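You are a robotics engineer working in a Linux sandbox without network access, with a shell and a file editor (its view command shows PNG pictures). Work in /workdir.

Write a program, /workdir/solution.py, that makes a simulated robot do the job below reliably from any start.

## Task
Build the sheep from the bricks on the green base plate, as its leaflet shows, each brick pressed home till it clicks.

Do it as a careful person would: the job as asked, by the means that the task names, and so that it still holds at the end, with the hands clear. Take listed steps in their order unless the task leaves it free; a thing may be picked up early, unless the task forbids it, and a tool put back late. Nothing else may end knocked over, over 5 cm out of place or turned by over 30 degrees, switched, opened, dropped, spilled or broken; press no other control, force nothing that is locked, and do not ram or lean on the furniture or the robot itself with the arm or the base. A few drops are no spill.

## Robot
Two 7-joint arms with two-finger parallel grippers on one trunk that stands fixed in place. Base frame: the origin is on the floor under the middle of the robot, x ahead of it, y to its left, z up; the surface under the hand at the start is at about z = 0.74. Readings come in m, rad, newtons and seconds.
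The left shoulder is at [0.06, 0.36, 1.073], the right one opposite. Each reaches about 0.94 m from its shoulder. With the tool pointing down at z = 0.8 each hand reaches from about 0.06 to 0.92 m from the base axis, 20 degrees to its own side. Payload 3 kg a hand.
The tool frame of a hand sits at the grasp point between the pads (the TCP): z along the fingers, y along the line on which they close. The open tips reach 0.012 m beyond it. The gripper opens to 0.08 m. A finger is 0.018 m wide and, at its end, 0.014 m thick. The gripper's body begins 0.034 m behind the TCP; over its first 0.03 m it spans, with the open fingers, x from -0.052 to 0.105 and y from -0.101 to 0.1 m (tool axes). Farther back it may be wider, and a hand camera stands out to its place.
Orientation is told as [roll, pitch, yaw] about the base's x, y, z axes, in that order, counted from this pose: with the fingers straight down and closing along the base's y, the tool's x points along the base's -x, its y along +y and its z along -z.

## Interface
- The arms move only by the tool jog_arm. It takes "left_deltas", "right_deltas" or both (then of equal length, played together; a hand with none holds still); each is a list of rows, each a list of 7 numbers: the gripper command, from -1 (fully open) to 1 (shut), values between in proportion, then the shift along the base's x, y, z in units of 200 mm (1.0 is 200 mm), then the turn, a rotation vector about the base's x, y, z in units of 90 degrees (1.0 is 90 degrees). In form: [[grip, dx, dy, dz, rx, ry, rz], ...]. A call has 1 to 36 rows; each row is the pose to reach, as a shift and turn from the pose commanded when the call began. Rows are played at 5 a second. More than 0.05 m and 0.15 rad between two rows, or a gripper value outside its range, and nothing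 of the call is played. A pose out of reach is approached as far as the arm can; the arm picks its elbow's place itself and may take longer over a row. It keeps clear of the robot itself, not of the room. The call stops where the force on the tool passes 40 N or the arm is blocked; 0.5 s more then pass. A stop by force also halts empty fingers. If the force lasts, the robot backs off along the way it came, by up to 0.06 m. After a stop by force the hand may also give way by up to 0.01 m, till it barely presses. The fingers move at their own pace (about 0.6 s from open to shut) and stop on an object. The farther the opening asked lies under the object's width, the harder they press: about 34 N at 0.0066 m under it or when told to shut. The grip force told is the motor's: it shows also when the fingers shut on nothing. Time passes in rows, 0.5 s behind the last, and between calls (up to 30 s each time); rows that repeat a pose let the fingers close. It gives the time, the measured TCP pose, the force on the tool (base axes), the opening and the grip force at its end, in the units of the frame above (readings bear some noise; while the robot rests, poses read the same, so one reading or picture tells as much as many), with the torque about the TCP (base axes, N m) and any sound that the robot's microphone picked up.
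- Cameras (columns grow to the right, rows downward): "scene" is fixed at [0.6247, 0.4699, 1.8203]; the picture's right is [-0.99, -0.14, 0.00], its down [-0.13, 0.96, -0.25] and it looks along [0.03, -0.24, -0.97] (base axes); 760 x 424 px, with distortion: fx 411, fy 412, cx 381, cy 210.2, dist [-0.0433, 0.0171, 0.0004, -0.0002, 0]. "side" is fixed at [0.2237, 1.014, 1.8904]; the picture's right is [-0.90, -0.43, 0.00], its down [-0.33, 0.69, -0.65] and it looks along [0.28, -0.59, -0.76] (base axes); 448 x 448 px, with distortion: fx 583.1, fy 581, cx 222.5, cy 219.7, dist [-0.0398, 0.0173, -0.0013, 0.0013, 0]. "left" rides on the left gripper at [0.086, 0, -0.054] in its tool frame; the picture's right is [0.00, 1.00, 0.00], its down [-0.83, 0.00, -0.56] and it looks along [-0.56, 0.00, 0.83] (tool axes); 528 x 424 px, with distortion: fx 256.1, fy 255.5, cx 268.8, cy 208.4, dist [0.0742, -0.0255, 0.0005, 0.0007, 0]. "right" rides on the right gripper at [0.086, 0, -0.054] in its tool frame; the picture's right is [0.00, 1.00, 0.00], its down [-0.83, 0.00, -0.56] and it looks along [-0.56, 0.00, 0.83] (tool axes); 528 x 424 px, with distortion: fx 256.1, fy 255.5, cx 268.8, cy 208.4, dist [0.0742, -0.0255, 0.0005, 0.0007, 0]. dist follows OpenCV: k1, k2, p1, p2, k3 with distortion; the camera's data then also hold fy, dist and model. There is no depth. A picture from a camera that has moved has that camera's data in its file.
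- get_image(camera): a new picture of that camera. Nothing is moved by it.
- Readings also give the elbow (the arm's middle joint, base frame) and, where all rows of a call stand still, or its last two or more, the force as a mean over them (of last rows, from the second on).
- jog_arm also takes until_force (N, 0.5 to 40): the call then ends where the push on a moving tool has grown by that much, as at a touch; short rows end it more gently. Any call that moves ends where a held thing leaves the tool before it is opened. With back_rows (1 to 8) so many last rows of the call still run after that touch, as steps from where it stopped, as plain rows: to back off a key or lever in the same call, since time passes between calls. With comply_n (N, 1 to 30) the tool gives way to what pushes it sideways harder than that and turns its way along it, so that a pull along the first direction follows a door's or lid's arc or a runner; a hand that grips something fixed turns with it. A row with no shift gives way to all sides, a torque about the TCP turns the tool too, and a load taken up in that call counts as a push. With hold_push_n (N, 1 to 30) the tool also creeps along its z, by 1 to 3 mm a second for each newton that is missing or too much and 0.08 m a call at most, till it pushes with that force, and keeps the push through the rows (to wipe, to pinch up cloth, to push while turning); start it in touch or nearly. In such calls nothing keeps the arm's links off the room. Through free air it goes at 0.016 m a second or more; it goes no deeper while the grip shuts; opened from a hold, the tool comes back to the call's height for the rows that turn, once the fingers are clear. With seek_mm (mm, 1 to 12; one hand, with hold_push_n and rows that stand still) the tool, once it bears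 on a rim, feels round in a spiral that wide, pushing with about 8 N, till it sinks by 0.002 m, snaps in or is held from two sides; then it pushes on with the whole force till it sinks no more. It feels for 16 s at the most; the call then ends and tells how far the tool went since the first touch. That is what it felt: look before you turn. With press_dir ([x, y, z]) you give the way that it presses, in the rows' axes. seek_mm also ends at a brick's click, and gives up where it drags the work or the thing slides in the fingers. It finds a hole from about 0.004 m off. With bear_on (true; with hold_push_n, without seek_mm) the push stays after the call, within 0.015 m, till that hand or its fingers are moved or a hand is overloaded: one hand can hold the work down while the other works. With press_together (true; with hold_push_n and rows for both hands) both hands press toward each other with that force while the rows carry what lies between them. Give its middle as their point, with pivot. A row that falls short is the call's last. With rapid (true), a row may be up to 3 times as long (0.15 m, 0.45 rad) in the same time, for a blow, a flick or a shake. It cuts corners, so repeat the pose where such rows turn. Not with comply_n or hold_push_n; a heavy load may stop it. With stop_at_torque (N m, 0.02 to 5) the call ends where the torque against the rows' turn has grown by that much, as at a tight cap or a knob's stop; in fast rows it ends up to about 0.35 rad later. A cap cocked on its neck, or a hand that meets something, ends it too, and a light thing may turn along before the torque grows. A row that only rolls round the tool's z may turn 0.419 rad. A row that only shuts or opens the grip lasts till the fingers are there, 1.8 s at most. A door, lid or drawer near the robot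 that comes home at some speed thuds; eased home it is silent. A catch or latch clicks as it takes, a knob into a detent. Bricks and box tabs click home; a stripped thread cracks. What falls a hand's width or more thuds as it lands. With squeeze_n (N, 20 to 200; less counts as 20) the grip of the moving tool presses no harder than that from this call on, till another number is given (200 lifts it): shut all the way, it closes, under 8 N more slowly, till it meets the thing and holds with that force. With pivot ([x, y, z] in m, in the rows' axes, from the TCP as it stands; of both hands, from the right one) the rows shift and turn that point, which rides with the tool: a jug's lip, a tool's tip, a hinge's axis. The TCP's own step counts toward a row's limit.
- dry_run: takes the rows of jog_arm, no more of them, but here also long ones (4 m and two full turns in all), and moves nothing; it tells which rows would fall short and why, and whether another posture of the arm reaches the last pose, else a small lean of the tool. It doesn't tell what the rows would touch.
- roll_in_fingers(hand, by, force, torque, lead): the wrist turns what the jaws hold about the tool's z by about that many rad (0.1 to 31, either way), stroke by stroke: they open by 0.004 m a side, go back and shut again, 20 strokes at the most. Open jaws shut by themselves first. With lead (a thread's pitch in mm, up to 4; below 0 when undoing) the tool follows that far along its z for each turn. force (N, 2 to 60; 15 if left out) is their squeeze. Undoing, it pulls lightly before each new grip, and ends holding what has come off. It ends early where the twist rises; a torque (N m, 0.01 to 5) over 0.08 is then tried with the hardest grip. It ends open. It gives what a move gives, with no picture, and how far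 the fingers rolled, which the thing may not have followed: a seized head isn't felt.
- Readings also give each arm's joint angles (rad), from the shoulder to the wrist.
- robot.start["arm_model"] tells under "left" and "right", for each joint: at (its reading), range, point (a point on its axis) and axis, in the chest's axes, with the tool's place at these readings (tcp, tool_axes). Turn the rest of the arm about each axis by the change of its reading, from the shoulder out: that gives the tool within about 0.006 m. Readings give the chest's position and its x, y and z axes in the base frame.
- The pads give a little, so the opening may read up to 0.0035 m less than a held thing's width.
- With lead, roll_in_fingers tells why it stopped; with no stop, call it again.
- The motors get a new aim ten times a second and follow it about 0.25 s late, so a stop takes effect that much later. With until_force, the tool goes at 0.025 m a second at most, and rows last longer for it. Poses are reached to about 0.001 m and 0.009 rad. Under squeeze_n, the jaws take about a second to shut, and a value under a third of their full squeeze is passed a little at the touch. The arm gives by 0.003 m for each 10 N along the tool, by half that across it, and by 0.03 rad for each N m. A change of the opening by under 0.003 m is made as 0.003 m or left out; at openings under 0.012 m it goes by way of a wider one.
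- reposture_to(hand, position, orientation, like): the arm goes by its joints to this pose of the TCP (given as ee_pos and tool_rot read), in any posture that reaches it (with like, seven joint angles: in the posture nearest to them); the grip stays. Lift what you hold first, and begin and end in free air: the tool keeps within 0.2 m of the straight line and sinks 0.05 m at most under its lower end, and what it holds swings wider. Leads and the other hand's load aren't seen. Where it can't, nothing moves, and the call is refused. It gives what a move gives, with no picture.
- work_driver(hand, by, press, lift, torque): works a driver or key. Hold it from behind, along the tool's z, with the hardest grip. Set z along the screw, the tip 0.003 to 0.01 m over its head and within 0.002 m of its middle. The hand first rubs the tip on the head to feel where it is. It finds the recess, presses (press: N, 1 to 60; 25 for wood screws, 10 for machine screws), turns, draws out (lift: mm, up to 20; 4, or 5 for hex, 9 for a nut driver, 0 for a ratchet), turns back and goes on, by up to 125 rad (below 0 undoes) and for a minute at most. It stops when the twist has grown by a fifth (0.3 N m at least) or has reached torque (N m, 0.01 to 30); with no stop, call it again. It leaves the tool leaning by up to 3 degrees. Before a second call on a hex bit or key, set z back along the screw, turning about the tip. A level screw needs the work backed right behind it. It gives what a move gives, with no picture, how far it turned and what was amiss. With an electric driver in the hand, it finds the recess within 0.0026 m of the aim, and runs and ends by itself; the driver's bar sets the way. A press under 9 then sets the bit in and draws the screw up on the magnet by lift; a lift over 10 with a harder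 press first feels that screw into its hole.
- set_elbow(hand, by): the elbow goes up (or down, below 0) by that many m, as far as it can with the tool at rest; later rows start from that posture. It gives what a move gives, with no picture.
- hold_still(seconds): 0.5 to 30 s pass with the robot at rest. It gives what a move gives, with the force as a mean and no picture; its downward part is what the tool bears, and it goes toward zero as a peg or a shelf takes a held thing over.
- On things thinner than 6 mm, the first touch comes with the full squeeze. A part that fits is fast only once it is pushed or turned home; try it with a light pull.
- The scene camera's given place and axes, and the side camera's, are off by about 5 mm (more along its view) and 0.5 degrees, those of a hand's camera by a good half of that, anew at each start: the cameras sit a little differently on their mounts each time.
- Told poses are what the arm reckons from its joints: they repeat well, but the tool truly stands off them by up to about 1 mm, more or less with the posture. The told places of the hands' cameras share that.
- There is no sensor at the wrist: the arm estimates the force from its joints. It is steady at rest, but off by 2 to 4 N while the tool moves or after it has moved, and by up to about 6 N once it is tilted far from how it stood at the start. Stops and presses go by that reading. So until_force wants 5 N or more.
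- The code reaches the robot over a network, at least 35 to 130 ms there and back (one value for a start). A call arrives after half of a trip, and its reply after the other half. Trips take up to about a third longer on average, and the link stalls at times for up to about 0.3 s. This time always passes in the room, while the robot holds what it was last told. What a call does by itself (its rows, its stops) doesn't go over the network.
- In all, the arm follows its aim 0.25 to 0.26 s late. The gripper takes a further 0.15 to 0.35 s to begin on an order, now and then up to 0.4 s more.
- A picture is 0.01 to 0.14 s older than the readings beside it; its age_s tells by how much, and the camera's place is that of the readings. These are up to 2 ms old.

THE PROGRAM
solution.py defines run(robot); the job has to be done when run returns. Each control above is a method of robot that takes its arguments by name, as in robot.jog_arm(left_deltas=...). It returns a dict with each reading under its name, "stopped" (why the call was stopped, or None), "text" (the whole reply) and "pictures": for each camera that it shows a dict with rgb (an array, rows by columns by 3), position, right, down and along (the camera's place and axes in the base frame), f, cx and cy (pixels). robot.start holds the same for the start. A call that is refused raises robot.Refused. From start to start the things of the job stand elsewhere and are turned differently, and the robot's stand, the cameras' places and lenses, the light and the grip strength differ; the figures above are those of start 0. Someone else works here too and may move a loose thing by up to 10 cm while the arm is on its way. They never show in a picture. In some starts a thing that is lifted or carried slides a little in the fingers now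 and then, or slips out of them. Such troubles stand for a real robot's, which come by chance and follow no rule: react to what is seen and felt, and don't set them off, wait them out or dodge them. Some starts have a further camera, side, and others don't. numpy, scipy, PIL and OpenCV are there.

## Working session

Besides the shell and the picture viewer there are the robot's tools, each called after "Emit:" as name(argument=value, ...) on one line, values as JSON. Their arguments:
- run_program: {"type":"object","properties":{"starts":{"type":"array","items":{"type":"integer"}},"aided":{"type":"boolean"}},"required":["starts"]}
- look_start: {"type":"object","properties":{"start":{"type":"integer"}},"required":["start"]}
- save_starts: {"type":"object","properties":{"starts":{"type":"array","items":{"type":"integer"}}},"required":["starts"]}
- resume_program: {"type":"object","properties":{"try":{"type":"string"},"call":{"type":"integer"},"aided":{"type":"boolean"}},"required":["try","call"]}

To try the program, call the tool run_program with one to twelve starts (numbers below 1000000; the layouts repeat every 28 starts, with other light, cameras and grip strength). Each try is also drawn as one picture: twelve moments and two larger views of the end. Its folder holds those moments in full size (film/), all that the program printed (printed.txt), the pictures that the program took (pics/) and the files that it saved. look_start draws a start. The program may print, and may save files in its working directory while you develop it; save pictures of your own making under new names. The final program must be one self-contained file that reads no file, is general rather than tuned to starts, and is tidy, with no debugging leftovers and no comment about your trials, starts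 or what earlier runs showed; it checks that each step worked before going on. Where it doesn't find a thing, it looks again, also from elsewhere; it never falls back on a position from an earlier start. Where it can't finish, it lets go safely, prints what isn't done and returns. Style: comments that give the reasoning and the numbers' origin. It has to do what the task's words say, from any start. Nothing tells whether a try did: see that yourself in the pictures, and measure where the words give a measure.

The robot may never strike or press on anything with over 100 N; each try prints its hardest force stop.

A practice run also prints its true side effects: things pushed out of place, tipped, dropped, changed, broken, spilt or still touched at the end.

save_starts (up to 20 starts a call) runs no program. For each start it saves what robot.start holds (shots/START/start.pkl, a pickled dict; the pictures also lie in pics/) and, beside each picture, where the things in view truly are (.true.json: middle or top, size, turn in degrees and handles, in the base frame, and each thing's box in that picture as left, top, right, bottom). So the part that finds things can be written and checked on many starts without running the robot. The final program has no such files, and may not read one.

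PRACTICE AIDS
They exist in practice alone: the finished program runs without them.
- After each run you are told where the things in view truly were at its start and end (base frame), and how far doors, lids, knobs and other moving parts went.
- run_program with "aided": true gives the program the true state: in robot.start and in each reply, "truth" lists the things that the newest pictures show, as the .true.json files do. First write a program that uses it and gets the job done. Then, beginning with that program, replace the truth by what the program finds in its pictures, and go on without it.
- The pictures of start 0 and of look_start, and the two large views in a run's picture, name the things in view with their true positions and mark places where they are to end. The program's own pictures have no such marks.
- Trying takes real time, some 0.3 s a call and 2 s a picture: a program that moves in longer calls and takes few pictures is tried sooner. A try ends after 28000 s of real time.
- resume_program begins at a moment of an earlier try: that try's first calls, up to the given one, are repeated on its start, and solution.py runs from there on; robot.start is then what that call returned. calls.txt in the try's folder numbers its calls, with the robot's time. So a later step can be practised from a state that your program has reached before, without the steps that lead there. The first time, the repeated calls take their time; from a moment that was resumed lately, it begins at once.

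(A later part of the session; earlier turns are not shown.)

Emit:
run_program(starts=[2,15,0,9,6,1,25,11], aided=true)

```text
start 2: the program ran to its end; ended at 281 s after 161 calls; force stops 0; side effects: none; picture: runs/020_start2/film.png
truly, at the start (base frame, m): green base plate middle [0.523, 0.299, 0.745], turned 95.0 degrees; black two-by-two brick middle [0.63, 0.326, 0.752], turned 13.0 degrees; black two-by-two brick middle [0.52, 0.07, 0.752], turned -26.0 degrees; white two-by-six building plate middle [0.773, -0.08, 0.745], turned -128.0 degrees; white two-by-four brick middle [0.363, 0.345, 0.752], turned -122.0 degrees; white two-by-four brick middle [0.734, 0.375, 0.752], turned 28.0 degrees; white two-by-four brick middle [0.65, 0.247, 0.752], turned -171.0 degrees; white two-by-two sloped brick middle [0.643, 0.409, 0.752], turned -74.0 degrees; white two-by-two brick middle [0.74, 0.148, 0.752], turned 28.0 degrees; white two-by-four building plate middle [0.594, 0.546, 0.745], turned -57.0 degrees; red two-by-two building plate middle [0.546, -0.032, 0.745], turned -151.0 degrees; black two-by-three brick middle [0.75, 0.266, 0.752], turned -125.0 degrees; black one-by-four building plate middle [0.636, 0.641, 0.745], turned 69.0 degrees; black two-by-two sloped brick middle [0.633, 0.19, 0.752], turned -60.0 degrees; white one-by-two brick middle [0.476, 0.552, 0.752], turned -169.0 degrees; yellow round brick middle [0.553, 0.166, 0.752], turned 160.0 degrees
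truly, at the end (base frame, m): green base plate middle [0.522, 0.3, 0.745], turned 95.0 degrees; black two-by-two brick middle [0.519, 0.332, 0.758], turned 5.0 degrees; black two-by-two brick middle [0.525, 0.268, 0.758], turned 5.0 degrees; white two-by-six building plate middle [0.474, 0.137, 0.745], turned -111.0 degrees; white two-by-four brick middle [0.363, 0.345, 0.752], turned -122.0 degrees; white two-by-four brick middle [0.734, 0.375, 0.752], turned 28.0 degrees; white two-by-four brick middle [0.65, 0.247, 0.752], turned -171.0 degrees; white two-by-two sloped brick middle [0.643, 0.409, 0.752], turned -74.0 degrees; white two-by-two brick middle [0.74, 0.148, 0.752], turned 28.0 degrees; white two-by-four building plate middle [0.594, 0.546, 0.745], turned -57.0 degrees; red two-by-two building plate middle [0.546, -0.032, 0.745], turned -151.0 degrees; black two-by-three brick middle [0.74, 0.28, 0.752], turned -155.0 degrees; black one-by-four building plate middle [0.636, 0.641, 0.745], turned 69.0 degrees; black two-by-two sloped brick middle [0.633, 0.19, 0.752], turned -60.0 degrees; white one-by-two brick middle [0.476, 0.552, 0.752], turned -169.0 degrees; yellow round brick middle [0.553, 0.166, 0.752], turned 160.0 degrees
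Snag: the white 2x6 plate has gone astray

start 15: the program ran to its end; ended at 465 s after 301 calls; force stops 0; side effects: none; picture: runs/020_start15/film.png
truly, at the start (base frame, m): green base plate middle [0.582, 0.243, 0.745], turned 90.0 degrees; black two-by-two brick middle [0.576, 0.474, 0.752], turned 158.0 degrees; black two-by-two brick middle [0.501, 0.276, 0.752], turned -159.0 degrees; white two-by-six building plate middle [0.714, 0.379, 0.745], turned 102.0 degrees; white two-by-four brick middle [0.499, 0.442, 0.752], turned -119.0 degrees; white two-by-four brick middle [0.497, 0.528, 0.752], turned 164.0 degrees; white two-by-four brick middle [0.613, 0.088, 0.752], turned -163.0 degrees; white two-by-two sloped brick middle [0.479, 0.346, 0.752], turned -60.0 degrees; white two-by-two brick middle [0.502, -0.082, 0.752], turned 100.0 degrees; white two-by-four building plate middle [0.653, 0.628, 0.745], turned 45.0 degrees; red two-by-two building plate middle [0.661, 0.008, 0.745], turned 17.0 degrees; black two-by-three brick middle [0.749, 0.189, 0.752], turned 6.0 degrees; black one-by-four building plate middle [0.658, 0.496, 0.745], turned -68.0 degrees; black two-by-two sloped brick middle [0.53, 0.109, 0.752], turned -169.0 degrees; white one-by-two brick middle [0.69, 0.202, 0.752], turned 137.0 degrees; yellow round brick middle [0.451, 0.201, 0.752], turned -50.0 degrees
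truly, at the end (base frame, m): green base plate middle [0.581, 0.24, 0.745], turned 90.0 degrees; black two-by-two brick middle [0.581, 0.208, 0.758], turned 0.0 degrees; black two-by-two brick middle [0.581, 0.272, 0.758], turned -90.0 degrees; white two-by-six building plate middle [0.581, 0.24, 0.771], turned 90.0 degrees; white two-by-four brick middle [0.581, 0.208, 0.784], turned -90.0 degrees; white two-by-four brick middle [0.581, 0.24, 0.803], turned 90.0 degrees; white two-by-four brick middle [0.581, 0.272, 0.784], turned -90.0 degrees; white two-by-two sloped brick middle [0.581, 0.288, 0.803], turned 90.0 degrees; white two-by-two brick middle [0.581, 0.192, 0.803], turned 90.0 degrees; white two-by-four building plate middle [0.654, 0.629, 0.745], turned 45.0 degrees; red two-by-two building plate middle [0.661, 0.008, 0.745], turned 17.0 degrees; black two-by-three brick middle [0.749, 0.189, 0.752], turned 6.0 degrees; black one-by-four building plate middle [0.658, 0.496, 0.745], turned -68.0 degrees; black two-by-two sloped brick middle [0.53, 0.109, 0.752], turned -169.0 degrees; white one-by-two brick middle [0.69, 0.202, 0.752], turned 137.0 degrees; yellow round brick middle [0.451, 0.201, 0.752], turned -50.0 degrees
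Snag: the black slope isn't where it was
Snag: the white 2x4 plate has gone astray

start 0: the program ran to its end; ended at 725 s after 473 calls; force stops 0; side effects: none; picture: runs/020_start0/film.png
truly, at the start (base frame, m): green base plate middle [0.678, 0.313, 0.745], turned 41.0 degrees; black two-by-two brick middle [0.625, 0.576, 0.752], turned 101.0 degrees; black two-by-two brick middle [0.467, -0.011, 0.752], turned 179.0 degrees; white two-by-six building plate middle [0.744, -0.069, 0.745], turned -66.0 degrees; white two-by-four brick middle [0.832, 0.516, 0.752], turned 71.0 degrees; white two-by-four brick middle [0.605, 0.495, 0.752], turned 12.0 degrees; white two-by-four brick middle [0.513, 0.304, 0.752], turned 99.0 degrees; white two-by-two sloped brick middle [0.503, 0.465, 0.752], turned 66.0 degrees; white two-by-two brick middle [0.443, 0.182, 0.752], turned 150.0 degrees; white two-by-four building plate middle [0.447, 0.384, 0.745], turned 86.0 degrees; red two-by-two building plate middle [0.562, 0.003, 0.745], turned -78.0 degrees; black two-by-three brick middle [0.525, 0.201, 0.752], turned -9.0 degrees; black one-by-four building plate middle [0.716, 0.491, 0.745], turned 132.0 degrees; black two-by-two sloped brick middle [0.511, 0.119, 0.752], turned 79.0 degrees; white one-by-two brick middle [0.402, 0.419, 0.752], turned -93.0 degrees; yellow round brick middle [0.547, -0.132, 0.752], turned -100.0 degrees
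truly, at the end (base frame, m): green base plate middle [0.662, 0.31, 0.745], turned 42.0 degrees; black two-by-two brick middle [0.686, 0.332, 0.758], turned 42.0 degrees; black two-by-two brick middle [0.638, 0.289, 0.758], turned -138.0 degrees; white two-by-six building plate middle [0.662, 0.31, 0.771], turned 42.0 degrees; white two-by-four brick middle [0.662, 0.31, 0.803], turned 42.0 degrees; white two-by-four brick middle [0.638, 0.289, 0.784], turned 42.0 degrees; white two-by-four brick middle [0.685, 0.332, 0.784], turned 42.0 degrees; white two-by-two sloped brick middle [0.697, 0.342, 0.803], turned 42.0 degrees; white two-by-two brick middle [0.626, 0.278, 0.803], turned 132.0 degrees; white two-by-four building plate middle [0.662, 0.31, 0.816], turned 42.0 degrees; black two-by-three brick middle [0.62, 0.273, 0.828], turned 42.0 degrees; black one-by-four building plate middle [0.632, 0.283, 0.841], turned 132.0 degrees; black two-by-two sloped brick middle [0.614, 0.267, 0.848], turned -138.0 degrees; white one-by-two brick middle [0.631, 0.283, 0.854], turned -48.0 degrees; yellow round brick middle [0.688, 0.377, 0.758], turned -138.0 degrees; turned column middle [0.53, -0.66, 0.765], turned -90.0 degrees
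The sheep is built.

start 9: the program ran to its end; ended at 618 s after 407 calls; force stops 0; side effects: none; picture: runs/020_start9/film.png
truly, at the start (base frame, m): green base plate middle [0.671, 0.177, 0.745], turned -111.0 degrees; black two-by-two brick middle [0.582, 0.381, 0.752], turned -138.0 degrees; black two-by-two brick middle [0.498, 0.161, 0.752], turned -115.0 degrees; white two-by-six building plate middle [0.462, 0.058, 0.745], turned -130.0 degrees; white two-by-four brick middle [0.689, 0.385, 0.752], turned -50.0 degrees; white two-by-four brick middle [0.722, 0.501, 0.752], turned 153.0 degrees; white two-by-four brick middle [0.736, -0.049, 0.752], turned 102.0 degrees; white two-by-two sloped brick middle [0.821, 0.221, 0.752], turned 173.0 degrees; white two-by-two brick middle [0.562, 0.054, 0.752], turned 159.0 degrees; white two-by-four building plate middle [0.442, 0.554, 0.745], turned 112.0 degrees; red two-by-two building plate middle [0.72, -0.142, 0.745], turned 57.0 degrees; black two-by-three brick middle [0.811, 0.073, 0.752], turned -86.0 degrees; black one-by-four building plate middle [0.539, 0.287, 0.745], turned -19.0 degrees; black two-by-two sloped brick middle [0.752, 0.048, 0.752], turned 81.0 degrees; white one-by-two brick middle [0.429, 0.248, 0.752], turned -136.0 degrees; yellow round brick middle [0.561, -0.187, 0.752], turned -81.0 degrees
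truly, at the end (base frame, m): green base plate middle [0.675, 0.173, 0.745], turned -111.0 degrees; black two-by-two brick middle [0.664, 0.143, 0.758], turned 159.0 degrees; black two-by-two brick middle [0.686, 0.203, 0.758], turned -111.0 degrees; white two-by-six building plate middle [0.675, 0.173, 0.771], turned -111.0 degrees; white two-by-four brick middle [0.686, 0.202, 0.784], turned -111.0 degrees; white two-by-four brick middle [0.675, 0.172, 0.803], turned 69.0 degrees; white two-by-four brick middle [0.664, 0.143, 0.784], turned 69.0 degrees; white two-by-two sloped brick middle [0.692, 0.217, 0.803], turned 69.0 degrees; white two-by-two brick middle [0.658, 0.128, 0.803], turned 159.0 degrees; white two-by-four building plate middle [0.675, 0.172, 0.816], turned 69.0 degrees; red two-by-two building plate middle [0.658, 0.128, 0.816], turned 69.0 degrees; black two-by-three brick middle [0.653, 0.121, 0.833], turned 70.0 degrees; black one-by-four building plate middle [0.539, 0.287, 0.745], turned -19.0 degrees; black two-by-two sloped brick middle [0.752, 0.048, 0.752], turned 81.0 degrees; white one-by-two brick middle [0.429, 0.248, 0.752], turned -136.0 degrees; yellow round brick middle [0.561, -0.187, 0.752], turned -81.0 degrees
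Snag: the black 2x3 brick has gone astray

start 6: the program ran to its end; ended at 895 s after 652 calls; force stops 0; side effects: none; picture: runs/020_start6/film.png
truly, at the start (base frame, m): green base plate middle [0.597, 0.359, 0.745], turned 27.0 degrees; black two-by-two brick middle [0.685, 0.223, 0.752], turned -11.0 degrees; black two-by-two brick middle [0.758, 0.324, 0.752], turned 19.0 degrees; white two-by-six building plate middle [0.679, 0.151, 0.745], turned -165.0 degrees; white two-by-four brick middle [0.497, 0.474, 0.752], turned -10.0 degrees; white two-by-four brick middle [0.567, 0.637, 0.752], turned -57.0 degrees; white two-by-four brick middle [0.377, 0.262, 0.752], turned -103.0 degrees; white two-by-two sloped brick middle [0.79, 0.596, 0.752], turned 44.0 degrees; white two-by-two brick middle [0.575, 0.063, 0.752], turned 95.0 degrees; white two-by-four building plate middle [0.676, 0.547, 0.745], turned 104.0 degrees; red two-by-two building plate middle [0.394, 0.174, 0.745], turned -108.0 degrees; black two-by-three brick middle [0.435, 0.349, 0.752], turned -83.0 degrees; black one-by-four building plate middle [0.696, 0.709, 0.745], turned -80.0 degrees; black two-by-two sloped brick middle [0.533, 0.173, 0.752], turned 100.0 degrees; white one-by-two brick middle [0.791, 0.698, 0.752], turned -87.0 degrees; yellow round brick middle [0.704, 0.071, 0.752], turned -71.0 degrees
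truly, at the end (base frame, m): green base plate middle [0.578, 0.344, 0.745], turned 25.0 degrees; black two-by-two brick middle [0.607, 0.357, 0.758], turned 25.0 degrees; black two-by-two brick middle [0.549, 0.33, 0.758], turned 25.0 degrees; white two-by-six building plate middle [0.578, 0.344, 0.771], turned -155.0 degrees; white two-by-four brick middle [0.607, 0.357, 0.784], turned 25.0 degrees; white two-by-four brick middle [0.578, 0.344, 0.803], turned -155.0 degrees; white two-by-four brick middle [0.549, 0.33, 0.784], turned -155.0 degrees; white two-by-two sloped brick middle [0.622, 0.364, 0.803], turned 25.0 degrees; white two-by-two brick middle [0.535, 0.323, 0.803], turned 115.0 degrees; white two-by-four building plate middle [0.578, 0.344, 0.816], turned 25.0 degrees; red two-by-two building plate middle [0.535, 0.323, 0.816], turned -65.0 degrees; black two-by-three brick middle [0.527, 0.32, 0.829], turned -155.0 degrees; black one-by-four building plate middle [0.542, 0.327, 0.841], turned -65.0 degrees; black two-by-two sloped brick middle [0.52, 0.316, 0.848], turned -155.0 degrees; white one-by-two brick middle [0.542, 0.326, 0.854], turned -65.0 degrees; yellow round brick middle [0.622, 0.4, 0.758], turned -65.0 degrees
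Snag: the black 2x2 brick isn't where it was
Snag: the black slope isn't where it was
The sheep is built.

start 1: the program ran to its end; ended at 752 s after 498 calls; force stops 1, the hardest at 40 N; side effects: none; picture: runs/020_start1/film.png
truly, at the start (base frame, m): green base plate middle [0.492, 0.226, 0.745], turned 120.0 degrees; black two-by-two brick middle [0.632, 0.223, 0.752], turned 120.0 degrees; black two-by-two brick middle [0.699, 0.241, 0.752], turned -117.0 degrees; white two-by-six building plate middle [0.676, 0.44, 0.745], turned 19.0 degrees; white two-by-four brick middle [0.733, 0.346, 0.752], turned 14.0 degrees; white two-by-four brick middle [0.653, 0.518, 0.752], turned 139.0 degrees; white two-by-four brick middle [0.596, 0.062, 0.752], turned -89.0 degrees; white two-by-two sloped brick middle [0.85, 0.645, 0.752], turned 74.0 degrees; white two-by-two brick middle [0.75, 0.059, 0.752], turned 36.0 degrees; white two-by-four building plate middle [0.653, 0.606, 0.745], turned 114.0 degrees; red two-by-two building plate middle [0.474, 0.047, 0.745], turned 102.0 degrees; black two-by-three brick middle [0.643, 0.339, 0.752], turned 18.0 degrees; black one-by-four building plate middle [0.526, 0.456, 0.745], turned 91.0 degrees; black two-by-two sloped brick middle [0.746, 0.139, 0.752], turned 57.0 degrees; white one-by-two brick middle [0.473, 0.444, 0.752], turned 165.0 degrees; yellow round brick middle [0.873, -0.01, 0.752], turned 66.0 degrees
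truly, at the end (base frame, m): green base plate middle [0.494, 0.231, 0.745], turned 122.0 degrees; black two-by-two brick middle [0.477, 0.258, 0.758], turned 122.0 degrees; black two-by-two brick middle [0.511, 0.204, 0.758], turned -148.0 degrees; white two-by-six building plate middle [0.494, 0.231, 0.771], turned -58.0 degrees; white two-by-four brick middle [0.511, 0.204, 0.784], turned -58.0 degrees; white two-by-four brick middle [0.493, 0.231, 0.803], turned 122.0 degrees; white two-by-four brick middle [0.477, 0.258, 0.784], turned -58.0 degrees; white two-by-two sloped brick middle [0.468, 0.271, 0.803], turned 122.0 degrees; white two-by-two brick middle [0.519, 0.19, 0.803], turned 32.0 degrees; white two-by-four building plate middle [0.493, 0.231, 0.816], turned 122.0 degrees; red two-by-two building plate middle [0.519, 0.19, 0.816], turned 122.0 degrees; black two-by-three brick middle [0.523, 0.183, 0.829], turned -58.0 degrees; black one-by-four building plate middle [0.515, 0.197, 0.841], turned 32.0 degrees; black two-by-two sloped brick middle [0.527, 0.176, 0.848], turned -58.0 degrees; white one-by-two brick middle [0.515, 0.197, 0.854], turned -148.0 degrees; yellow round brick middle [0.432, 0.268, 0.758], turned 122.0 degrees
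The sheep is built.

start 25: the program ran to its end; ended at 462 s after 332 calls; force stops 0; side effects: none; picture: runs/020_start25/film.png
truly, at the start (base frame, m): green base plate middle [0.614, 0.359, 0.745], turned 98.0 degrees; black two-by-two brick middle [0.801, 0.464, 0.752], turned -82.0 degrees; black two-by-two brick middle [0.641, 0.491, 0.752], turned -10.0 degrees; white two-by-six building plate middle [0.446, 0.142, 0.745], turned 137.0 degrees; white two-by-four brick middle [0.705, 0.57, 0.752], turned 153.0 degrees; white two-by-four brick middle [0.9, 0.597, 0.752], turned 46.0 degrees; white two-by-four brick middle [0.43, 0.29, 0.752], turned -166.0 degrees; white two-by-two sloped brick middle [0.861, 0.713, 0.752], turned 57.0 degrees; white two-by-two brick middle [0.707, 0.118, 0.752], turned 15.0 degrees; white two-by-four building plate middle [0.484, 0.498, 0.745], turned -113.0 degrees; red two-by-two building plate middle [0.785, 0.021, 0.745], turned 27.0 degrees; black two-by-three brick middle [0.607, 0.177, 0.752], turned 138.0 degrees; black one-by-four building plate middle [0.403, 0.555, 0.745], turned 24.0 degrees; black two-by-two sloped brick middle [0.537, 0.16, 0.752], turned 158.0 degrees; white one-by-two brick middle [0.587, 0.487, 0.752], turned 64.0 degrees; yellow round brick middle [0.628, 0.025, 0.752], turned 110.0 degrees
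truly, at the end (base frame, m): green base plate middle [0.617, 0.358, 0.745], turned 99.0 degrees; black two-by-two brick middle [0.622, 0.327, 0.758], turned -171.0 degrees; black two-by-two brick middle [0.612, 0.39, 0.758], turned -81.0 degrees; white two-by-six building plate middle [0.617, 0.358, 0.771], turned 99.0 degrees; white two-by-four brick middle [0.622, 0.327, 0.784], turned 99.0 degrees; white two-by-four brick middle [0.9, 0.597, 0.752], turned 46.0 degrees; white two-by-four brick middle [0.612, 0.39, 0.784], turned -81.0 degrees; white two-by-two sloped brick middle [0.61, 0.406, 0.803], turned 99.0 degrees; white two-by-two brick middle [0.707, 0.118, 0.752], turned 15.0 degrees; white two-by-four building plate middle [0.484, 0.498, 0.745], turned -113.0 degrees; red two-by-two building plate middle [0.785, 0.021, 0.745], turned 27.0 degrees; black two-by-three brick middle [0.607, 0.177, 0.752], turned 138.0 degrees; black one-by-four building plate middle [0.403, 0.555, 0.745], turned 24.0 degrees; black two-by-two sloped brick middle [0.537, 0.16, 0.752], turned 158.0 degrees; white one-by-two brick middle [0.587, 0.487, 0.752], turned 64.0 degrees; yellow round brick middle [0.628, 0.025, 0.752], turned 110.0 degrees
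Snag: the white 2x4 brick can't be got at
Snag: the white 2x4 brick can't be got at
Snag: the white 2x4 brick can't be got at
Snag: the white 2x4 brick can't be got at
Snag: the white 2x4 brick can't be got at
Snag: the white 2x4 brick can't be got at
Snag: the white 2x4 brick can't be got at
Giving up: the white 2x4 brick can't be got at. Not built in: white 2x4 brick, white 2x2 brick, white 2x4 plate, red 2x2 plate, black 2x3 brick, black 1x4 plate, black slope, white 1x2 brick, yellow round brick

start 11: the program ran to its end; ended at 361 s after 248 calls; force stops 0; side effects: none; picture: runs/020_start11/film.png
truly, at the start (base frame, m): green base plate middle [0.497, 0.296, 0.745], turned 90.0 degrees; black two-by-two brick middle [0.538, 0.107, 0.752], turned -131.0 degrees; black two-by-two brick middle [0.75, 0.011, 0.752], turned -129.0 degrees; white two-by-six building plate middle [0.627, 0.185, 0.745], turned 131.0 degrees; white two-by-four brick middle [0.774, 0.381, 0.752], turned -62.0 degrees; white two-by-four brick middle [0.423, 0.43, 0.752], turned -32.0 degrees; white two-by-four brick middle [0.388, 0.188, 0.752], turned -102.0 degrees; white two-by-two sloped brick middle [0.678, 0.278, 0.752], turned 108.0 degrees; white two-by-two brick middle [0.616, -0.075, 0.752], turned 38.0 degrees; white two-by-four building plate middle [0.68, 0.439, 0.745], turned -148.0 degrees; red two-by-two building plate middle [0.701, -0.078, 0.745], turned 169.0 degrees; black two-by-three brick middle [0.864, -0.045, 0.752], turned -28.0 degrees; black one-by-four building plate middle [0.638, 0.364, 0.745], turned 160.0 degrees; black two-by-two sloped brick middle [0.677, 0.026, 0.752], turned -168.0 degrees; white one-by-two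 brick middle [0.677, 0.549, 0.752], turned -60.0 degrees; yellow round brick middle [0.449, 0.026, 0.752], turned -60.0 degrees
truly, at the end (base frame, m): green base plate middle [0.495, 0.295, 0.745], turned 88.0 degrees; black two-by-two brick middle [0.496, 0.327, 0.758], turned -92.0 degrees; black two-by-two brick middle [0.494, 0.263, 0.758], turned -92.0 degrees; white two-by-six building plate middle [0.495, 0.295, 0.771], turned 88.0 degrees; white two-by-four brick middle [0.495, 0.295, 0.803], turned -92.0 degrees; white two-by-four brick middle [0.496, 0.327, 0.784], turned -92.0 degrees; white two-by-four brick middle [0.494, 0.263, 0.784], turned -92.0 degrees; white two-by-two sloped brick middle [0.496, 0.343, 0.803], turned 88.0 degrees; white two-by-two brick middle [0.427, 0.105, 0.752], turned 44.0 degrees; white two-by-four building plate middle [0.68, 0.439, 0.745], turned -148.0 degrees; red two-by-two building plate middle [0.701, -0.078, 0.745], turned 169.0 degrees; black two-by-three brick middle [0.864, -0.045, 0.752], turned -28.0 degrees; black one-by-four building plate middle [0.638, 0.364, 0.745], turned 160.0 degrees; black two-by-two sloped brick middle [0.677, 0.026, 0.752], turned -168.0 degrees; white one-by-two brick middle [0.677, 0.549, 0.752], turned -60.0 degrees; yellow round brick middle [0.449, 0.026, 0.752], turned -60.0 degrees
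Snag: the white 2x2 brick has gone astray
```

```bash
cd /workdir; for s in 2 15 11; do echo "--- $s"; grep -B3 -A8 "astray" runs/020_start$s/log.txt | cut -c1-200; done; echo; echo "--- 9"; grep -A70 "===== 10" runs/020_start9/log.txt | cut -c1-200; ls runs/020_*/fall*; grep -h END runs/020*/log.txt
```

```text
--- 2
[132 v29] hover 0.73 True
[136 v29] shut off [-0.2  0.4 -0.3  3.4  0. ] to home None F [ 0.5  3.6 -0.2] o 0.0309 ['click']
[138 v29] reply stopped in row 11 (left hand): the held thing left the tool; the commanded pose is now the measured one None
[138 v29] SNAG the white 2x6 plate has gone astray
[143 v30] table 13 far 1 doubt 0 plate [0.522 0.3  ] 
[146 v31] table 13 far 1 doubt 0 plate [0.522 0.3  ] 
[146 v31] strange [0.4717 0.1398 0.76  ] lost at [0.4879 0.1784 0.7922]
[161 v35] END 2 real 341 cpu 24
--- 15
[275 v54] hover 0.93 True
[279 v54] shut off [ 0.3 -0.4 -0.5 -4.1 -3. ] to home None F [ 0.5 -0.9 -0.1] o 0.031 ['click']
[280 v54] reply stopped in row 3 (left hand): the held thing left the tool; the commanded pose is now the measured one None
[280 v54] SNAG the white 2x4 plate has gone astray
[285 v55] table 6 far 0 doubt 0 plate [0.58 0.24] 
[287 v56] table 7 far 1 doubt 0 plate [0.58 0.24] 
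[287 v56] strange [0.6513 0.6263 0.76  ] lost at [0.6534 0.6279 0.7874]
[301 v61] END 8 real 606 cpu 39
--- 11
[223 v46] hover 0.86 True
[227 v46] shut off [-0.  -0.9 -0.3 -1.7  2. ] to home None F [-1.  -1.7  0.1] o 0.031 ['click']
[229 v46] reply stopped in row 11 (left hand): the held thing left the tool; the commanded pose is now the measured one None
[229 v46] SNAG the white 2x2 brick has gone astray
[233 v47] table 8 far 1 doubt 0 plate [0.496 0.294] 
[235 v48] table 8 far 1 doubt 0 plate [0.495 0.293] 
[235 v48] strange [0.4258 0.1052 0.76  ] lost at [0.4597 0.1564 0.7936]
[248 v52] END 7 real 514 cpu 32

--- 9
[325 v60] ===== 10 black 2x3 brick
[325 v60] pick black 2x3 brick left [ 0.785  0.133  0.758 -0.979 -0.   ] opening 0.039
[328 v61] table 5 far 0 doubt 0 plate [0.67  0.175] 
[328 v61] hover 0.86 True
[332 v61] shut off [ 0.4 -0.2 -0.4 -0.3  2. ] to home None F [ 0.4 -0.4 -0.3] o 0.031 ['click']
[337 v62] held 0.6 slid 0.6 0.1 swivel 0.59 -0.70 0.00 0.70 | -0 30 -0
[337 v62] plate 0.71 0.003 0.88 0.0
[337 v62] sight -0.47 -0.54 18.33 | -0 -3 -4 TRUE [-1. -0. 19.] tilt 0
[341 v63] held 0.62 slid 0.61 0.1 swivel 0.48 0.00 -0.00 -1.40 | 0 -30 -0
[341 v63] plate 0.7 0.005 0.86 0.0
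[341 v63] sight 0.42 0.62 9.03 | -0 -3 -5 TRUE [-0.  1.  9.] tilt 0
[342 v63] over 0.0,0.0 off [ 0.6 -0.5 -0.2 -5.   3. ] to home [ 0.6  -0.47  6.3  -4.99  3.  ] F [-1.3 -0.6  0.4] o 0.031 ['click']
[343 v63] touch off [ 0.5 -0.8  2.7 -5.   1. ] to home [ 0.5  -0.77  4.7  -4.98  1.  ] F [-1.8 -0.2  4.7] o 0.031 []
[344 v63] press off [ 1.4 -1.2  5.6 -5.   1. ] to home [ 0.5  -0.77  4.6  -4.98  1.  ] F [-1.9 -0.9  9.9] o 0.031 []
[345 v63] press off [ 2.3 -1.5  8.6 -5.  -0. ] to home [ 0.4  -0.87  4.6  -4.97 -0.  ] F [-0.3 -0.7 14.9] o 0.031 []
[346 v63] press off [ 2.9 -1.7 11.5 -5.  -0. ] to home [ 0.4  -0.77  4.5  -4.97 -0.  ] F [-0.1 -1.4 19.7] o 0.031 []
[347 v63] press off [ 3.4 -1.9 13.7 -5.   1. ] to home [ 0.5  -0.87  4.4  -4.96  1.  ] F [-1.4 -0.7 23.7] o 0.031 []
[348 v63] press off [ 3.6 -1.9 14.6 -4.9  2. ] to home [ 0.4  -0.77  4.3  -4.94  2.  ] F [-0.2 -1.7 25.1] o 0.031 []
[349 v63] eased off [ 0.2 -0.  -0.1 -0.   1. ] to home [ 0.6  -0.77  4.5  -4.98  3.  ] F [ 0.5 -0.3  0.8] o 0.031 []
[350 v64] plate 0.66 0.005 0.86 0.0
[353 v65] caught 0.05 TRUE [1. 5. 6.] tilt 1
[356 v66] held 0.61 slid 0.61 0.1 swivel 0.55 0.70 0.00 -1.40 | 0 -30 -0
[356 v66] plate 0.68 0.006 0.86 0.0
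[356 v66] sight 0.18 0.65 8.93 | -0 -3 -5 TRUE [-0.  1.  9.] tilt 1
[357 v66] over 0.8,0.0 off [ 0.3 -1.   0.2 -4.8  3. ] to home [ 0.61 -0.26  6.7  -4.84  3.  ] F [-0.6  0.3  0.4] o 0.031 []
[358 v66] touch off [ 0.5 -0.7  2.3 -4.8  3. ] to home [ 0.53 -0.71  4.3  -4.83  3.  ] F [ 0.1 -1.   3.3] o 0.031 []
[359 v66] press off [ 1.2 -0.8  5.2 -4.8  2. ] to home [ 0.53 -0.71  4.2  -4.83  2.  ] F [-1.9 -0.7  9.4] o 0.031 []
[360 v66] press off [ 2.2 -0.9  8.2 -4.8  1. ] to home [ 0.43 -0.71  4.2  -4.83  1.  ] F [-0.2 -0.3 14.4] o 0.031 []
[361 v66] press off [ 3.1 -1.2 11.1 -4.8  1. ] to home [ 0.53 -0.81  4.1  -4.83  1.  ] F [-2.3  0.4 20.2] o 0.031 []
[362 v66] press off [ 3.9 -1.5 13.2 -4.8 -0. ] to home [ 0.43 -0.81  4.1  -4.82 -0.  ] F [ 0.6  1.2 23.3] o 0.031 []
[363 v66] press off [ 3.9 -1.7 14.1 -4.8  2. ] to home [ 0.33 -0.81  4.   -4.8   2.  ] F [ 2.2 -0.1 24.7] o 0.031 []
[364 v66] eased off [ 0.  0. -1. -0.  1.] to home [ 0.33 -0.81  3.3  -4.84  3.  ] F [-0.3  0.4 -1.1] o 0.031 []
[365 v67] plate 0.68 0.007 0.86 0.0
[368 v68] caught 0.98 TRUE [-1. -0.  5.] tilt 1
[377 v68] touch off [ 0.7 -0.8  2.4 -5.2  3. ] to home [ 0.72 -0.85  4.4  -5.19  3.  ] F [-2.7  0.   6.1] o 0.0 []
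[378 v68] press off [ 1.7 -1.1  5.3 -5.2  5. ] to home [ 0.62 -0.75  4.3  -5.18  5.  ] F [-3.1  0.  11.3] o 0.0 []
[379 v68] press off [ 2.6 -1.4  8.3 -5.2  5. ] to home [ 0.32 -0.65  4.3  -5.15  5.  ] F [ 0.9 -1.5 13.4] o 0.0 []
[380 v68] press off [ 3.  -1.6 11.2 -5.1  5. ] to home [ 0.32 -0.75  4.2  -5.14  5.  ] F [-0.8 -0.9 19.1] o 0.0 []
[381 v68] press off [ 3.6 -1.9 14.2 -5.1  5. ] to home [ 0.22 -0.75  4.2  -5.13  5.  ] F [-1.2 -1.4 24.6] o 0.0 []
[382 v68] press off [ 4.5 -2.1 17.1 -5.1  5. ] to home [ 0.32 -0.85  4.1  -5.13  5.  ] F [-3.2 -0.4 30.4] o 0.0 []
[383 v68] press off [ 4.9 -2.4 18.4 -5.1  5. ] to home [ 0.02 -1.05  4.2  -5.12  5.  ] F [-0.1 -1.4 31.6] o 0.0 []
[384 v68] press off [ 4.9 -2.3 19.4 -5.1  5. ] to home [ 0.02 -1.05  4.2  -5.12  5.  ] F [-0.2 -1.1 33.4] o 0.0 []
[385 v68] eased off [ 0.2 -0.1  0.  -0.1 -1. ] to home [ 0.22 -1.15  4.5  -5.2   4.  ] F [-0.4 -0.7  1.4] o 0.0 []
[385 v68] tamp False TRUE [-1. -0.  5.] tilt 1
[386 v68] SNAG the black 2x3 brick has gone astray
[390 v69] table 4 far 0 doubt 0 plate [0.672 0.174] 
[392 v70] table 4 far 0 doubt 0 plate [0.674 0.172] 
[392 v70] strange [0.6673 0.0948 0.76  ] lost at [0.6547 0.1291 0.8349]
[407 v75] END 10 real 883 cpu 48
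runs/020_start11/fall052.pkl
runs/020_start15/fall061.pkl
runs/020_start2/fall035.pkl
runs/020_start9/fall075.pkl
[473 v82] END 15 real 991 cpu 52
[498 v87] END 15 real 1040 cpu 56
[248 v52] END 7 real 514 cpu 32
[301 v61] END 8 real 606 cpu 39
[161 v35] END 2 real 341 cpu 24
[332 v73] END 6 real 675 cpu 44
[652 v116] END 15 real 1352 cpu 67
[407 v75] END 10 real 883 cpu 48
```

```bash
cd /workdir && cat t_press.py; for s in 0 1 2 6 9 11 15 25; do echo "-- $s"; grep -E "=====|over |touch|eased|caught|tamp|SNAG" runs/020_start$s/log.txt | python3 -c "
import sys,re
out=''
for l in sys.stdin:
    if '=====' in l: print(out); out=l.split('=====')[1].strip()[:20].ljust(20)
    elif ' over ' in l or 'touch' in l or 'eased' in l:
        v=re.search(r'to home \[(.*?)\]',l).group(1).split(); v=[float(x) for x in v]
        if ' over ' in l: out+=f' | {v[0]:5.2f} {v[1]:5.2f} y{v[3]:3.0f}'
        elif 'touch' in l: out+=f' t {v[0]:5.2f} {v[1]:5.2f} {v[2]:4.1f}'
        else: out+=f' e {v[0]:5.2f} {v[1]:5.2f} {v[2]:4.1f} '+('C' if 'click' in l else '-')
    elif 'caught' in l: out+=' c'+l.split()[3]
    elif 'SNAG' in l: out+=' SNAG'
print(out)
" | grep '|'; done
```

```text
import sys,re,glob,numpy as np
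rows=[]
for run in sys.argv[1:]:
  for f in sorted(glob.glob(f'runs/{run}_start*/log.txt')):
    name=None;cur=None
    for l in open(f):
        if '=====' in l: name=l.split('=====')[1].strip()
        m=re.search(r'over (-?\d),(-?\d).*to home \[([^\]]*)\]',l)
        if m: cur=dict(f=f[5:-8],name=name,off=(int(m[1]),int(m[2])),over=np.array(m[3].split(),float))
        m=re.search(r'touch .*to home \[([^\]]*)\] F \[([^\]]*)\]',l)
        if m and cur: cur['touch']=np.array(m[1].split(),float); cur['F']=float(m[2].split()[2])
        m=re.search(r'eased .*to home \[([^\]]*)\].*(\[.*\])$',l)
        if m and cur and 'touch' in cur:
            cur['end']=np.array(m[1].split(),float); cur['ok']='click' in m[2]; rows.append(cur); cur=None
first=[r for r in rows if r['off']==(0,0)]
print(len(rows),len(first),sum(r['ok'] for r in first))
e=np.array([np.hypot(*r['touch'][:2]) for r in first]); o=np.array([np.hypot(*r['over'][:2]) for r in first]); ok=np.array([r['ok'] for r in first])
print('touch err pct',np.percentile(e,[25,50,75,90,100]).round(2),'over',np.percentile(o,[25,50,75,90,100]).round(2))
for lo,hi in((0,.3),(.3,.5),(.5,.7),(.7,.9),(.9,3)):
    s=(e>=lo)&(e<hi); print(lo,hi,s.sum(),ok[s].sum())
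for r in rows:
    if (not r['ok'] or r['off']!=(0,0)) and not (r['f']=='016_start3' and r['name'].startswith('0')): print(r['f'],r['name'],r['off'],'over',r['over'][:2],'touch',r['touch'][:4],r['F'],'end',r['end'][2],r['ok'])
print('ok touch h',np.percentile([r['touch'][2] for r in rows if r['ok']],[0,10,50,90,100]),'bad',np.percentile([r['touch'][2] for r in rows if not r['ok']],[0,10,50,90,100]))
print('ok end h',np.percentile([r['end'][2] for r in rows if r['ok']],[0,10,50,90,100]))
import pickle
print('radial/tangential')
for key in('over','touch'):
    E=[]
    for r in first:
        if r['name'].startswith('14'): continue
        t=pickle.load(open(f"runs/{r['f']}/table.pkl",'rb'))['plate'][:2,3]-(0.06,0.36); t/=np.linalg.norm(t)
        E.append([r[key][:2]@t,r[key][:2]@[-t[1],t[0]],r[key][3],r[key][4]])
    print(key,np.mean(E,0).round(2),np.std(E,0).round(2))
-- 0
0 black 2x2 brick    |  0.27  0.32 y  3 t  0.07 -0.18  3.4 e -0.53  0.02  0.2 C
1 black 2x2 brick    |  0.40  0.07 y -0 t  0.20  0.37  3.1 e -0.70 -0.03 -0.3 C
2 white 2x6 plate    |  0.21 -0.21 y -1 t  0.31 -0.21  3.5 e -0.49 -0.21  0.3 C
3 white 2x4 brick    | -0.44 -0.08 y  2 t -0.14  0.12  3.7 e -0.64  0.02  0.2 C
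4 white 2x4 brick    | -0.25 -0.00 y -0 t  0.25  0.10  3.5 e -0.55 -0.10  0.6 C
5 white slope        | -1.02  0.03 y  6 t -0.02  0.03  3.4 e -1.02 -0.27  0.3 C
6 white 2x4 brick    | -0.38 -0.44 y  5 t  0.02 -0.44  4.2 e -1.58 -0.04  0.3 C
7 white 2x2 brick    | -0.96 -0.23 y  1 t  0.24 -0.13  3.6 e -1.46 -0.13  0.4 C
8 white 2x4 plate    | -0.54 -0.13 y -0 t -0.34 -0.03  3.1 e -0.54 -0.23  0.0 C
9 red 2x2 plate      | -0.80 -0.14 y -1 t -0.40 -0.24  4.2 e -1.90  0.06  0.4 C
10 black 2x3 brick   | -0.61 -0.24 y -1 t -0.21  0.16  3.5 e -2.11 -0.24  0.0 C
11 black 1x4 plate   | -1.52 -0.00 y -0 t -0.82 -0.10  3.0 e -1.82 -0.40  0.0 C
12 black slope       | -0.71 -0.04 y -2 t -0.11 -0.34  4.2 e -1.21 -0.54  4.2 - c0.04 |  0.45  0.33 y -1 t -0.34 -0.21  3.3 e -1.34 -0.41  0.2 C
13 white 1x2 brick   | -0.48 -0.32 y  5 t -0.48 -0.42  3.0 e -1.88 -0.22 -0.2 C
14 yellow round bric | -0.71 -0.60 y -2 t -0.31 -0.70  3.3 e -1.31 -0.90  0.0 C
-- 1
0 black 2x2 brick    | -0.38 -0.22 y -0 t  0.02 -0.12  3.7 e -0.18 -0.02  0.7 C
1 black 2x2 brick    | -0.15 -0.09 y  2 t  0.05  0.21  3.8 e  0.05  0.11  0.7 C
2 white 2x6 plate    | -0.23  0.03 y  3 t  0.57 -0.87  3.9 e -1.13 -0.17 -1.9 C
3 white 2x4 brick    |  0.06  0.33 y -1 t  0.36  0.63  3.6 e  0.26  0.33  0.2 C
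4 white 2x4 brick    |  0.34  0.14 y  3 t  0.64  0.24  3.4 e  0.44  0.44  0.3 C
5 white slope        |  0.10  0.42 y -2 t  0.20  0.02  3.8 e  0.20  0.02  0.7 C
6 white 2x4 brick    |  0.48  0.24 y  1 t  0.88  0.04  3.3 e  0.88 -0.06 -0.2 C
7 white 2x2 brick    |  0.72  0.12 y  2 t  0.72  0.02  4.3 e -0.28  0.32  1.0 C
8 white 2x4 plate    |  0.55 -0.10 y -2 t  0.85 -0.40  5.1 e  1.05 -0.10  1.9 - c0.01 |  0.42 -0.80 y -2 t  0.61 -0.11  4.7 e  0.71 -0.11  1.7 C t  0.28  0.42  1.6 e -0.22 -0.08  0.8 -
9 red 2x2 plate      |  0.26  0.05 y -4 t  0.26  0.05  3.3 e -0.04  0.45  0.3 C
10 black 2x3 brick   |  0.71  0.39 y  1 t  1.01  0.09  4.2 e  1.11  0.29  3.9 - c-0.09 |  1.14 -0.07 y  4 t  0.63  0.52  3.7 e  0.63  0.52  0.9 C
11 black 1x4 plate   |  0.20  0.59 y  4 t  0.50  0.49  2.9 e -0.20  1.89 -0.3 C
12 black slope       | -0.10  0.53 y  2 t  0.30  0.53  3.6 e  0.20  0.73  0.6 C
13 white 1x2 brick   |  0.25  0.19 y -2 t  0.05  0.39  4.3 e -0.55  0.39  4.0 - c-0.0 |  0.42 -0.24 y -1 t  0.20  0.03  3.2 e -0.50  0.63  0.1 C
14 yellow round bric |  0.21  0.58 y  0 t  0.41  0.58  3.2 e -0.39  0.38  0.0 C
-- 2
0 black 2x2 brick    |  0.04  0.25 y  1 t -0.26  0.05  3.1 e -0.36 -0.05  0.1 C
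1 black 2x2 brick    | -0.32  0.15 y -1 t  0.08  0.05  4.0 e -0.72  0.25 -0.1 C
-- 6
0 black 2x2 brick    |  0.21 -0.74 y  2 t  0.01 -0.74  3.2 e -0.69 -0.44 -0.1 C
1 black 2x2 brick    |  0.05 -0.56 y  3 t -0.15 -0.36  3.1 e -1.25 -1.26 -0.4 C
2 white 2x6 plate    | -0.43 -0.46 y -5 t -0.43 -0.56  3.4 e -1.43 -0.86  0.0 C
3 white 2x4 brick    | -0.37 -0.38 y -3 t  0.23 -0.78  3.5 e -1.37 -0.98  0.3 C
4 white 2x4 brick    | -0.19 -0.12 y -1 t  0.01 -0.32  3.2 e -1.19 -1.12 -0.1 C
5 white slope        | -0.42 -0.97 y -4 t -0.22 -0.87  4.4 e -0.92 -1.87  4.3 - c-0.09 | -0.94 -1.00 y -4 t  0.08 -0.95  4.4 e -0.92 -1.75  4.3 - c-0.03 |  0.66 -0.31 y -5 t  0.14 -0.97  4.4 e -0.76 -1.67  4.1 C t -0.42 -0.88  1.7 e -2.52 -0.28  0.5 -
6 white 2x4 brick    | -0.80 -0.43 y  0 t -0.60 -0.43  4.1 e -1.90 -0.83  4.2 - c-0.02 | -1.62 -0.67 y -0 t -0.60 -0.43  4.3 e -1.40 -0.83  3.8 - c0.01 |  0.47 -0.43 y  1 t -0.05 -0.87  3.8 e -1.45 -1.37 -0.2 C
7 white 2x2 brick    | -0.79 -0.18 y  1 t -0.29 -0.28  2.9 e -1.49 -1.08 -0.2 C
8 white 2x4 plate    | -0.39 -0.89 y -1 t -0.09 -0.59  4.1 e -0.89 -1.29  3.3 - c-0.03 | -0.89 -0.69 y  1 t -0.07 -0.75  3.8 e -0.87 -1.75  3.4 - c-0.0 | -0.28 -0.53 y  2 t -0.10 -0.37  3.6 e -1.00 -0.97  3.0 - c-0.03 | -0.27 -1.11 y  0 t -0.21 -0.38  3.3 e -1.11 -0.88  3.1 - c0.02 | -0.71 -0.10 y  1 t -0.07 -1.03  2.5 e -1.67 -1.23 -0.9 C
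9 red 2x2 plate      | -0.70 -0.57 y -2 t  0.00 -0.37  3.3 e -1.00 -0.17  0.1 C
10 black 2x3 brick   | -0.38 -0.88 y -4 t -0.48 -0.58  4.3 e -1.28 -0.98  4.1 - c0.05 | -1.14 -1.45 y -2 t -0.31 -1.11  4.1 e -1.41 -1.61  4.0 - c-0.0 |  0.04 -0.03 y -2 t -0.59 -0.47  3.3 e -1.69 -0.77 -0.2 C
11 black 1x4 plate   | -0.23 -0.37 y -2 t -0.33 -0.47  3.1 e -1.53 -0.77  0.3 C
12 black slope       | -0.04 -0.95 y  4 t -0.24 -0.75  3.1 e -0.54 -0.85  0.0 C
13 white 1x2 brick   | -0.39 -0.44 y -3 t -0.09 -0.54  2.9 e -1.79 -1.54 -0.0 C
14 yellow round bric | -0.07 -0.78 y  5 t -0.37 -0.78  3.5 e -1.57 -1.18  0.5 C
-- 9
0 black 2x2 brick    | -0.33 -0.15 y -5 t  0.17 -0.45  3.8 e  0.37 -0.35  0.9 C
1 black 2x2 brick    | -0.11 -0.11 y  4 t  0.19  0.29  3.7 e -0.01  0.09  0.5 C
2 white 2x6 plate    |  0.38 -0.31 y -1 t  0.58 -0.61  3.5 e  0.18 -0.51  0.1 C
3 white 2x4 brick    |  0.07 -0.36 y  3 t  0.17 -0.86  3.6 e  0.17 -1.06  0.2 C
4 white 2x4 brick    |  0.40 -0.32 y  2 t  0.60 -0.22  3.7 e  0.70 -0.32  0.6 C
5 white slope        | -0.12 -0.23 y -3 t  0.38  0.07  3.3 e -0.12 -0.13  0.1 C
6 white 2x4 brick    |  0.48 -0.23 y  2 t  0.48 -0.33  3.6 e  0.78 -0.23  0.4 C
7 white 2x2 brick    |  0.45 -0.15 y -3 t  0.65 -0.15  3.5 e  0.65 -0.15  0.3 C
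8 white 2x4 plate    |  0.33 -0.26 y -5 t  0.53 -0.26  3.6 e  0.83 -0.36  0.2 C
9 red 2x2 plate      |  0.02  0.01 y -1 t  0.32 -0.09  3.0 e  0.32 -0.29  0.0 C
10 black 2x3 brick   |  0.60 -0.47 y -5 t  0.50 -0.77  4.7 e  0.60 -0.77  4.5 - c0.05 |  0.61 -0.26 y -5 t  0.53 -0.71  4.3 e  0.33 -0.81  3.3 - c0.98 t  0.72 -0.85  4.4 e  0.22 -1.15  4.5 - SNAG
-- 11
0 black 2x2 brick    |  0.26 -0.07 y -1 t  0.36 -0.07  3.6 e  0.26  0.03  0.7 C
1 black 2x2 brick    |  0.46  0.01 y -2 t  0.56 -0.29  3.1 e  0.26 -0.59  0.0 C
2 white 2x6 plate    | -0.25 -0.65 y -5 t  0.25 -0.35  3.5 e -0.15 -0.25 -0.2 C
3 white 2x4 brick    |  0.11 -0.08 y  3 t -0.09  0.12  3.4 e -0.69 -0.38  0.4 C
4 white 2x4 brick    | -0.31 -0.24 y  2 t -0.11 -0.14  3.4 e -1.31 -0.94  0.4 C
5 white slope        | -0.72 -0.39 y -5 t -0.52 -0.09  3.6 e -0.92 -0.19  0.4 C
6 white 2x4 brick    | -0.39  0.09 y  2 t -0.29  0.19  3.2 e -0.49  0.09  0.2 C
-- 15
0 black 2x2 brick    | -0.15 -0.43 y -4 t  0.05 -0.23  3.2 e -0.25 -0.33  0.2 C
1 black 2x2 brick    |  0.26  0.12 y  3 t  0.26  0.12  3.0 e -0.04  0.02  0.2 C
2 white 2x6 plate    |  0.03 -0.26 y  0 t -0.07 -0.26  3.5 e -0.17 -0.36  0.4 C
3 white 2x4 brick    |  0.10  0.04 y -3 t  0.40 -0.36  4.0 e  0.40 -0.26  0.7 C
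4 white 2x4 brick    |  0.24 -0.17 y -1 t  0.44 -0.27  3.9 e  0.44 -0.47  0.8 C
5 white slope        | -0.36 -0.40 y -3 t  0.04 -0.60  3.4 e -0.46 -0.30  0.4 C
6 white 2x4 brick    | -0.09 -0.05 y  1 t  0.21 -0.25  3.7 e  0.31 -0.25  0.3 C
7 white 2x2 brick    | -0.07 -0.45 y -3 t  0.33 -0.45  3.3 e  0.33 -0.55  0.0 C
-- 25
0 black 2x2 brick    |  0.47 -0.40 y -3 t  0.87 -0.30  4.8 e  0.77 -0.30  4.6 - c0.03 |  0.52 -1.34 y -1 t  0.71 -0.14  4.8 e  0.61 -0.04  4.8 - c-0.05 |  0.79  0.53 y -0 t  0.70 -0.16  4.0 e -0.00 -0.26  0.8 C
1 black 2x2 brick    | -0.17 -0.66 y  5 t  0.83 -1.26  4.9 e  0.63 -1.86  5.1 - c-0.01 |  0.42 -1.44 y  5 t  0.81 -0.84  4.9 e  0.71 -0.74  4.9 - c0.03 | -0.26  0.40 y  5 t  0.26 -0.50  4.1 e -0.24 -0.10  0.8 C
2 white 2x6 plate    |  0.37  0.25 y -2 t  0.37 -0.25  3.6 e  0.37 -0.25  0.1 C
3 white 2x4 brick    |  0.25  0.11 y  2 t  0.75  0.21  3.6 e  0.55  0.31  0.2 C
4 white 2x4 brick    |  0.54 -0.23 y  4 t  1.24 -0.13  4.0 e  1.34 -0.23  3.8 - c0.04 |  0.64 -1.41 y  4 t  1.01 -0.52  4.0 e  1.01 -0.52  3.9 - c0.07 | -0.24  0.07 y  3 t  0.68  0.08  3.2 e  0.48 -0.22  0.1 C
5 white slope        |  0.28 -0.40 y  4 t  0.38 -0.10  3.3 e  0.38 -0.30  0.5 C
```

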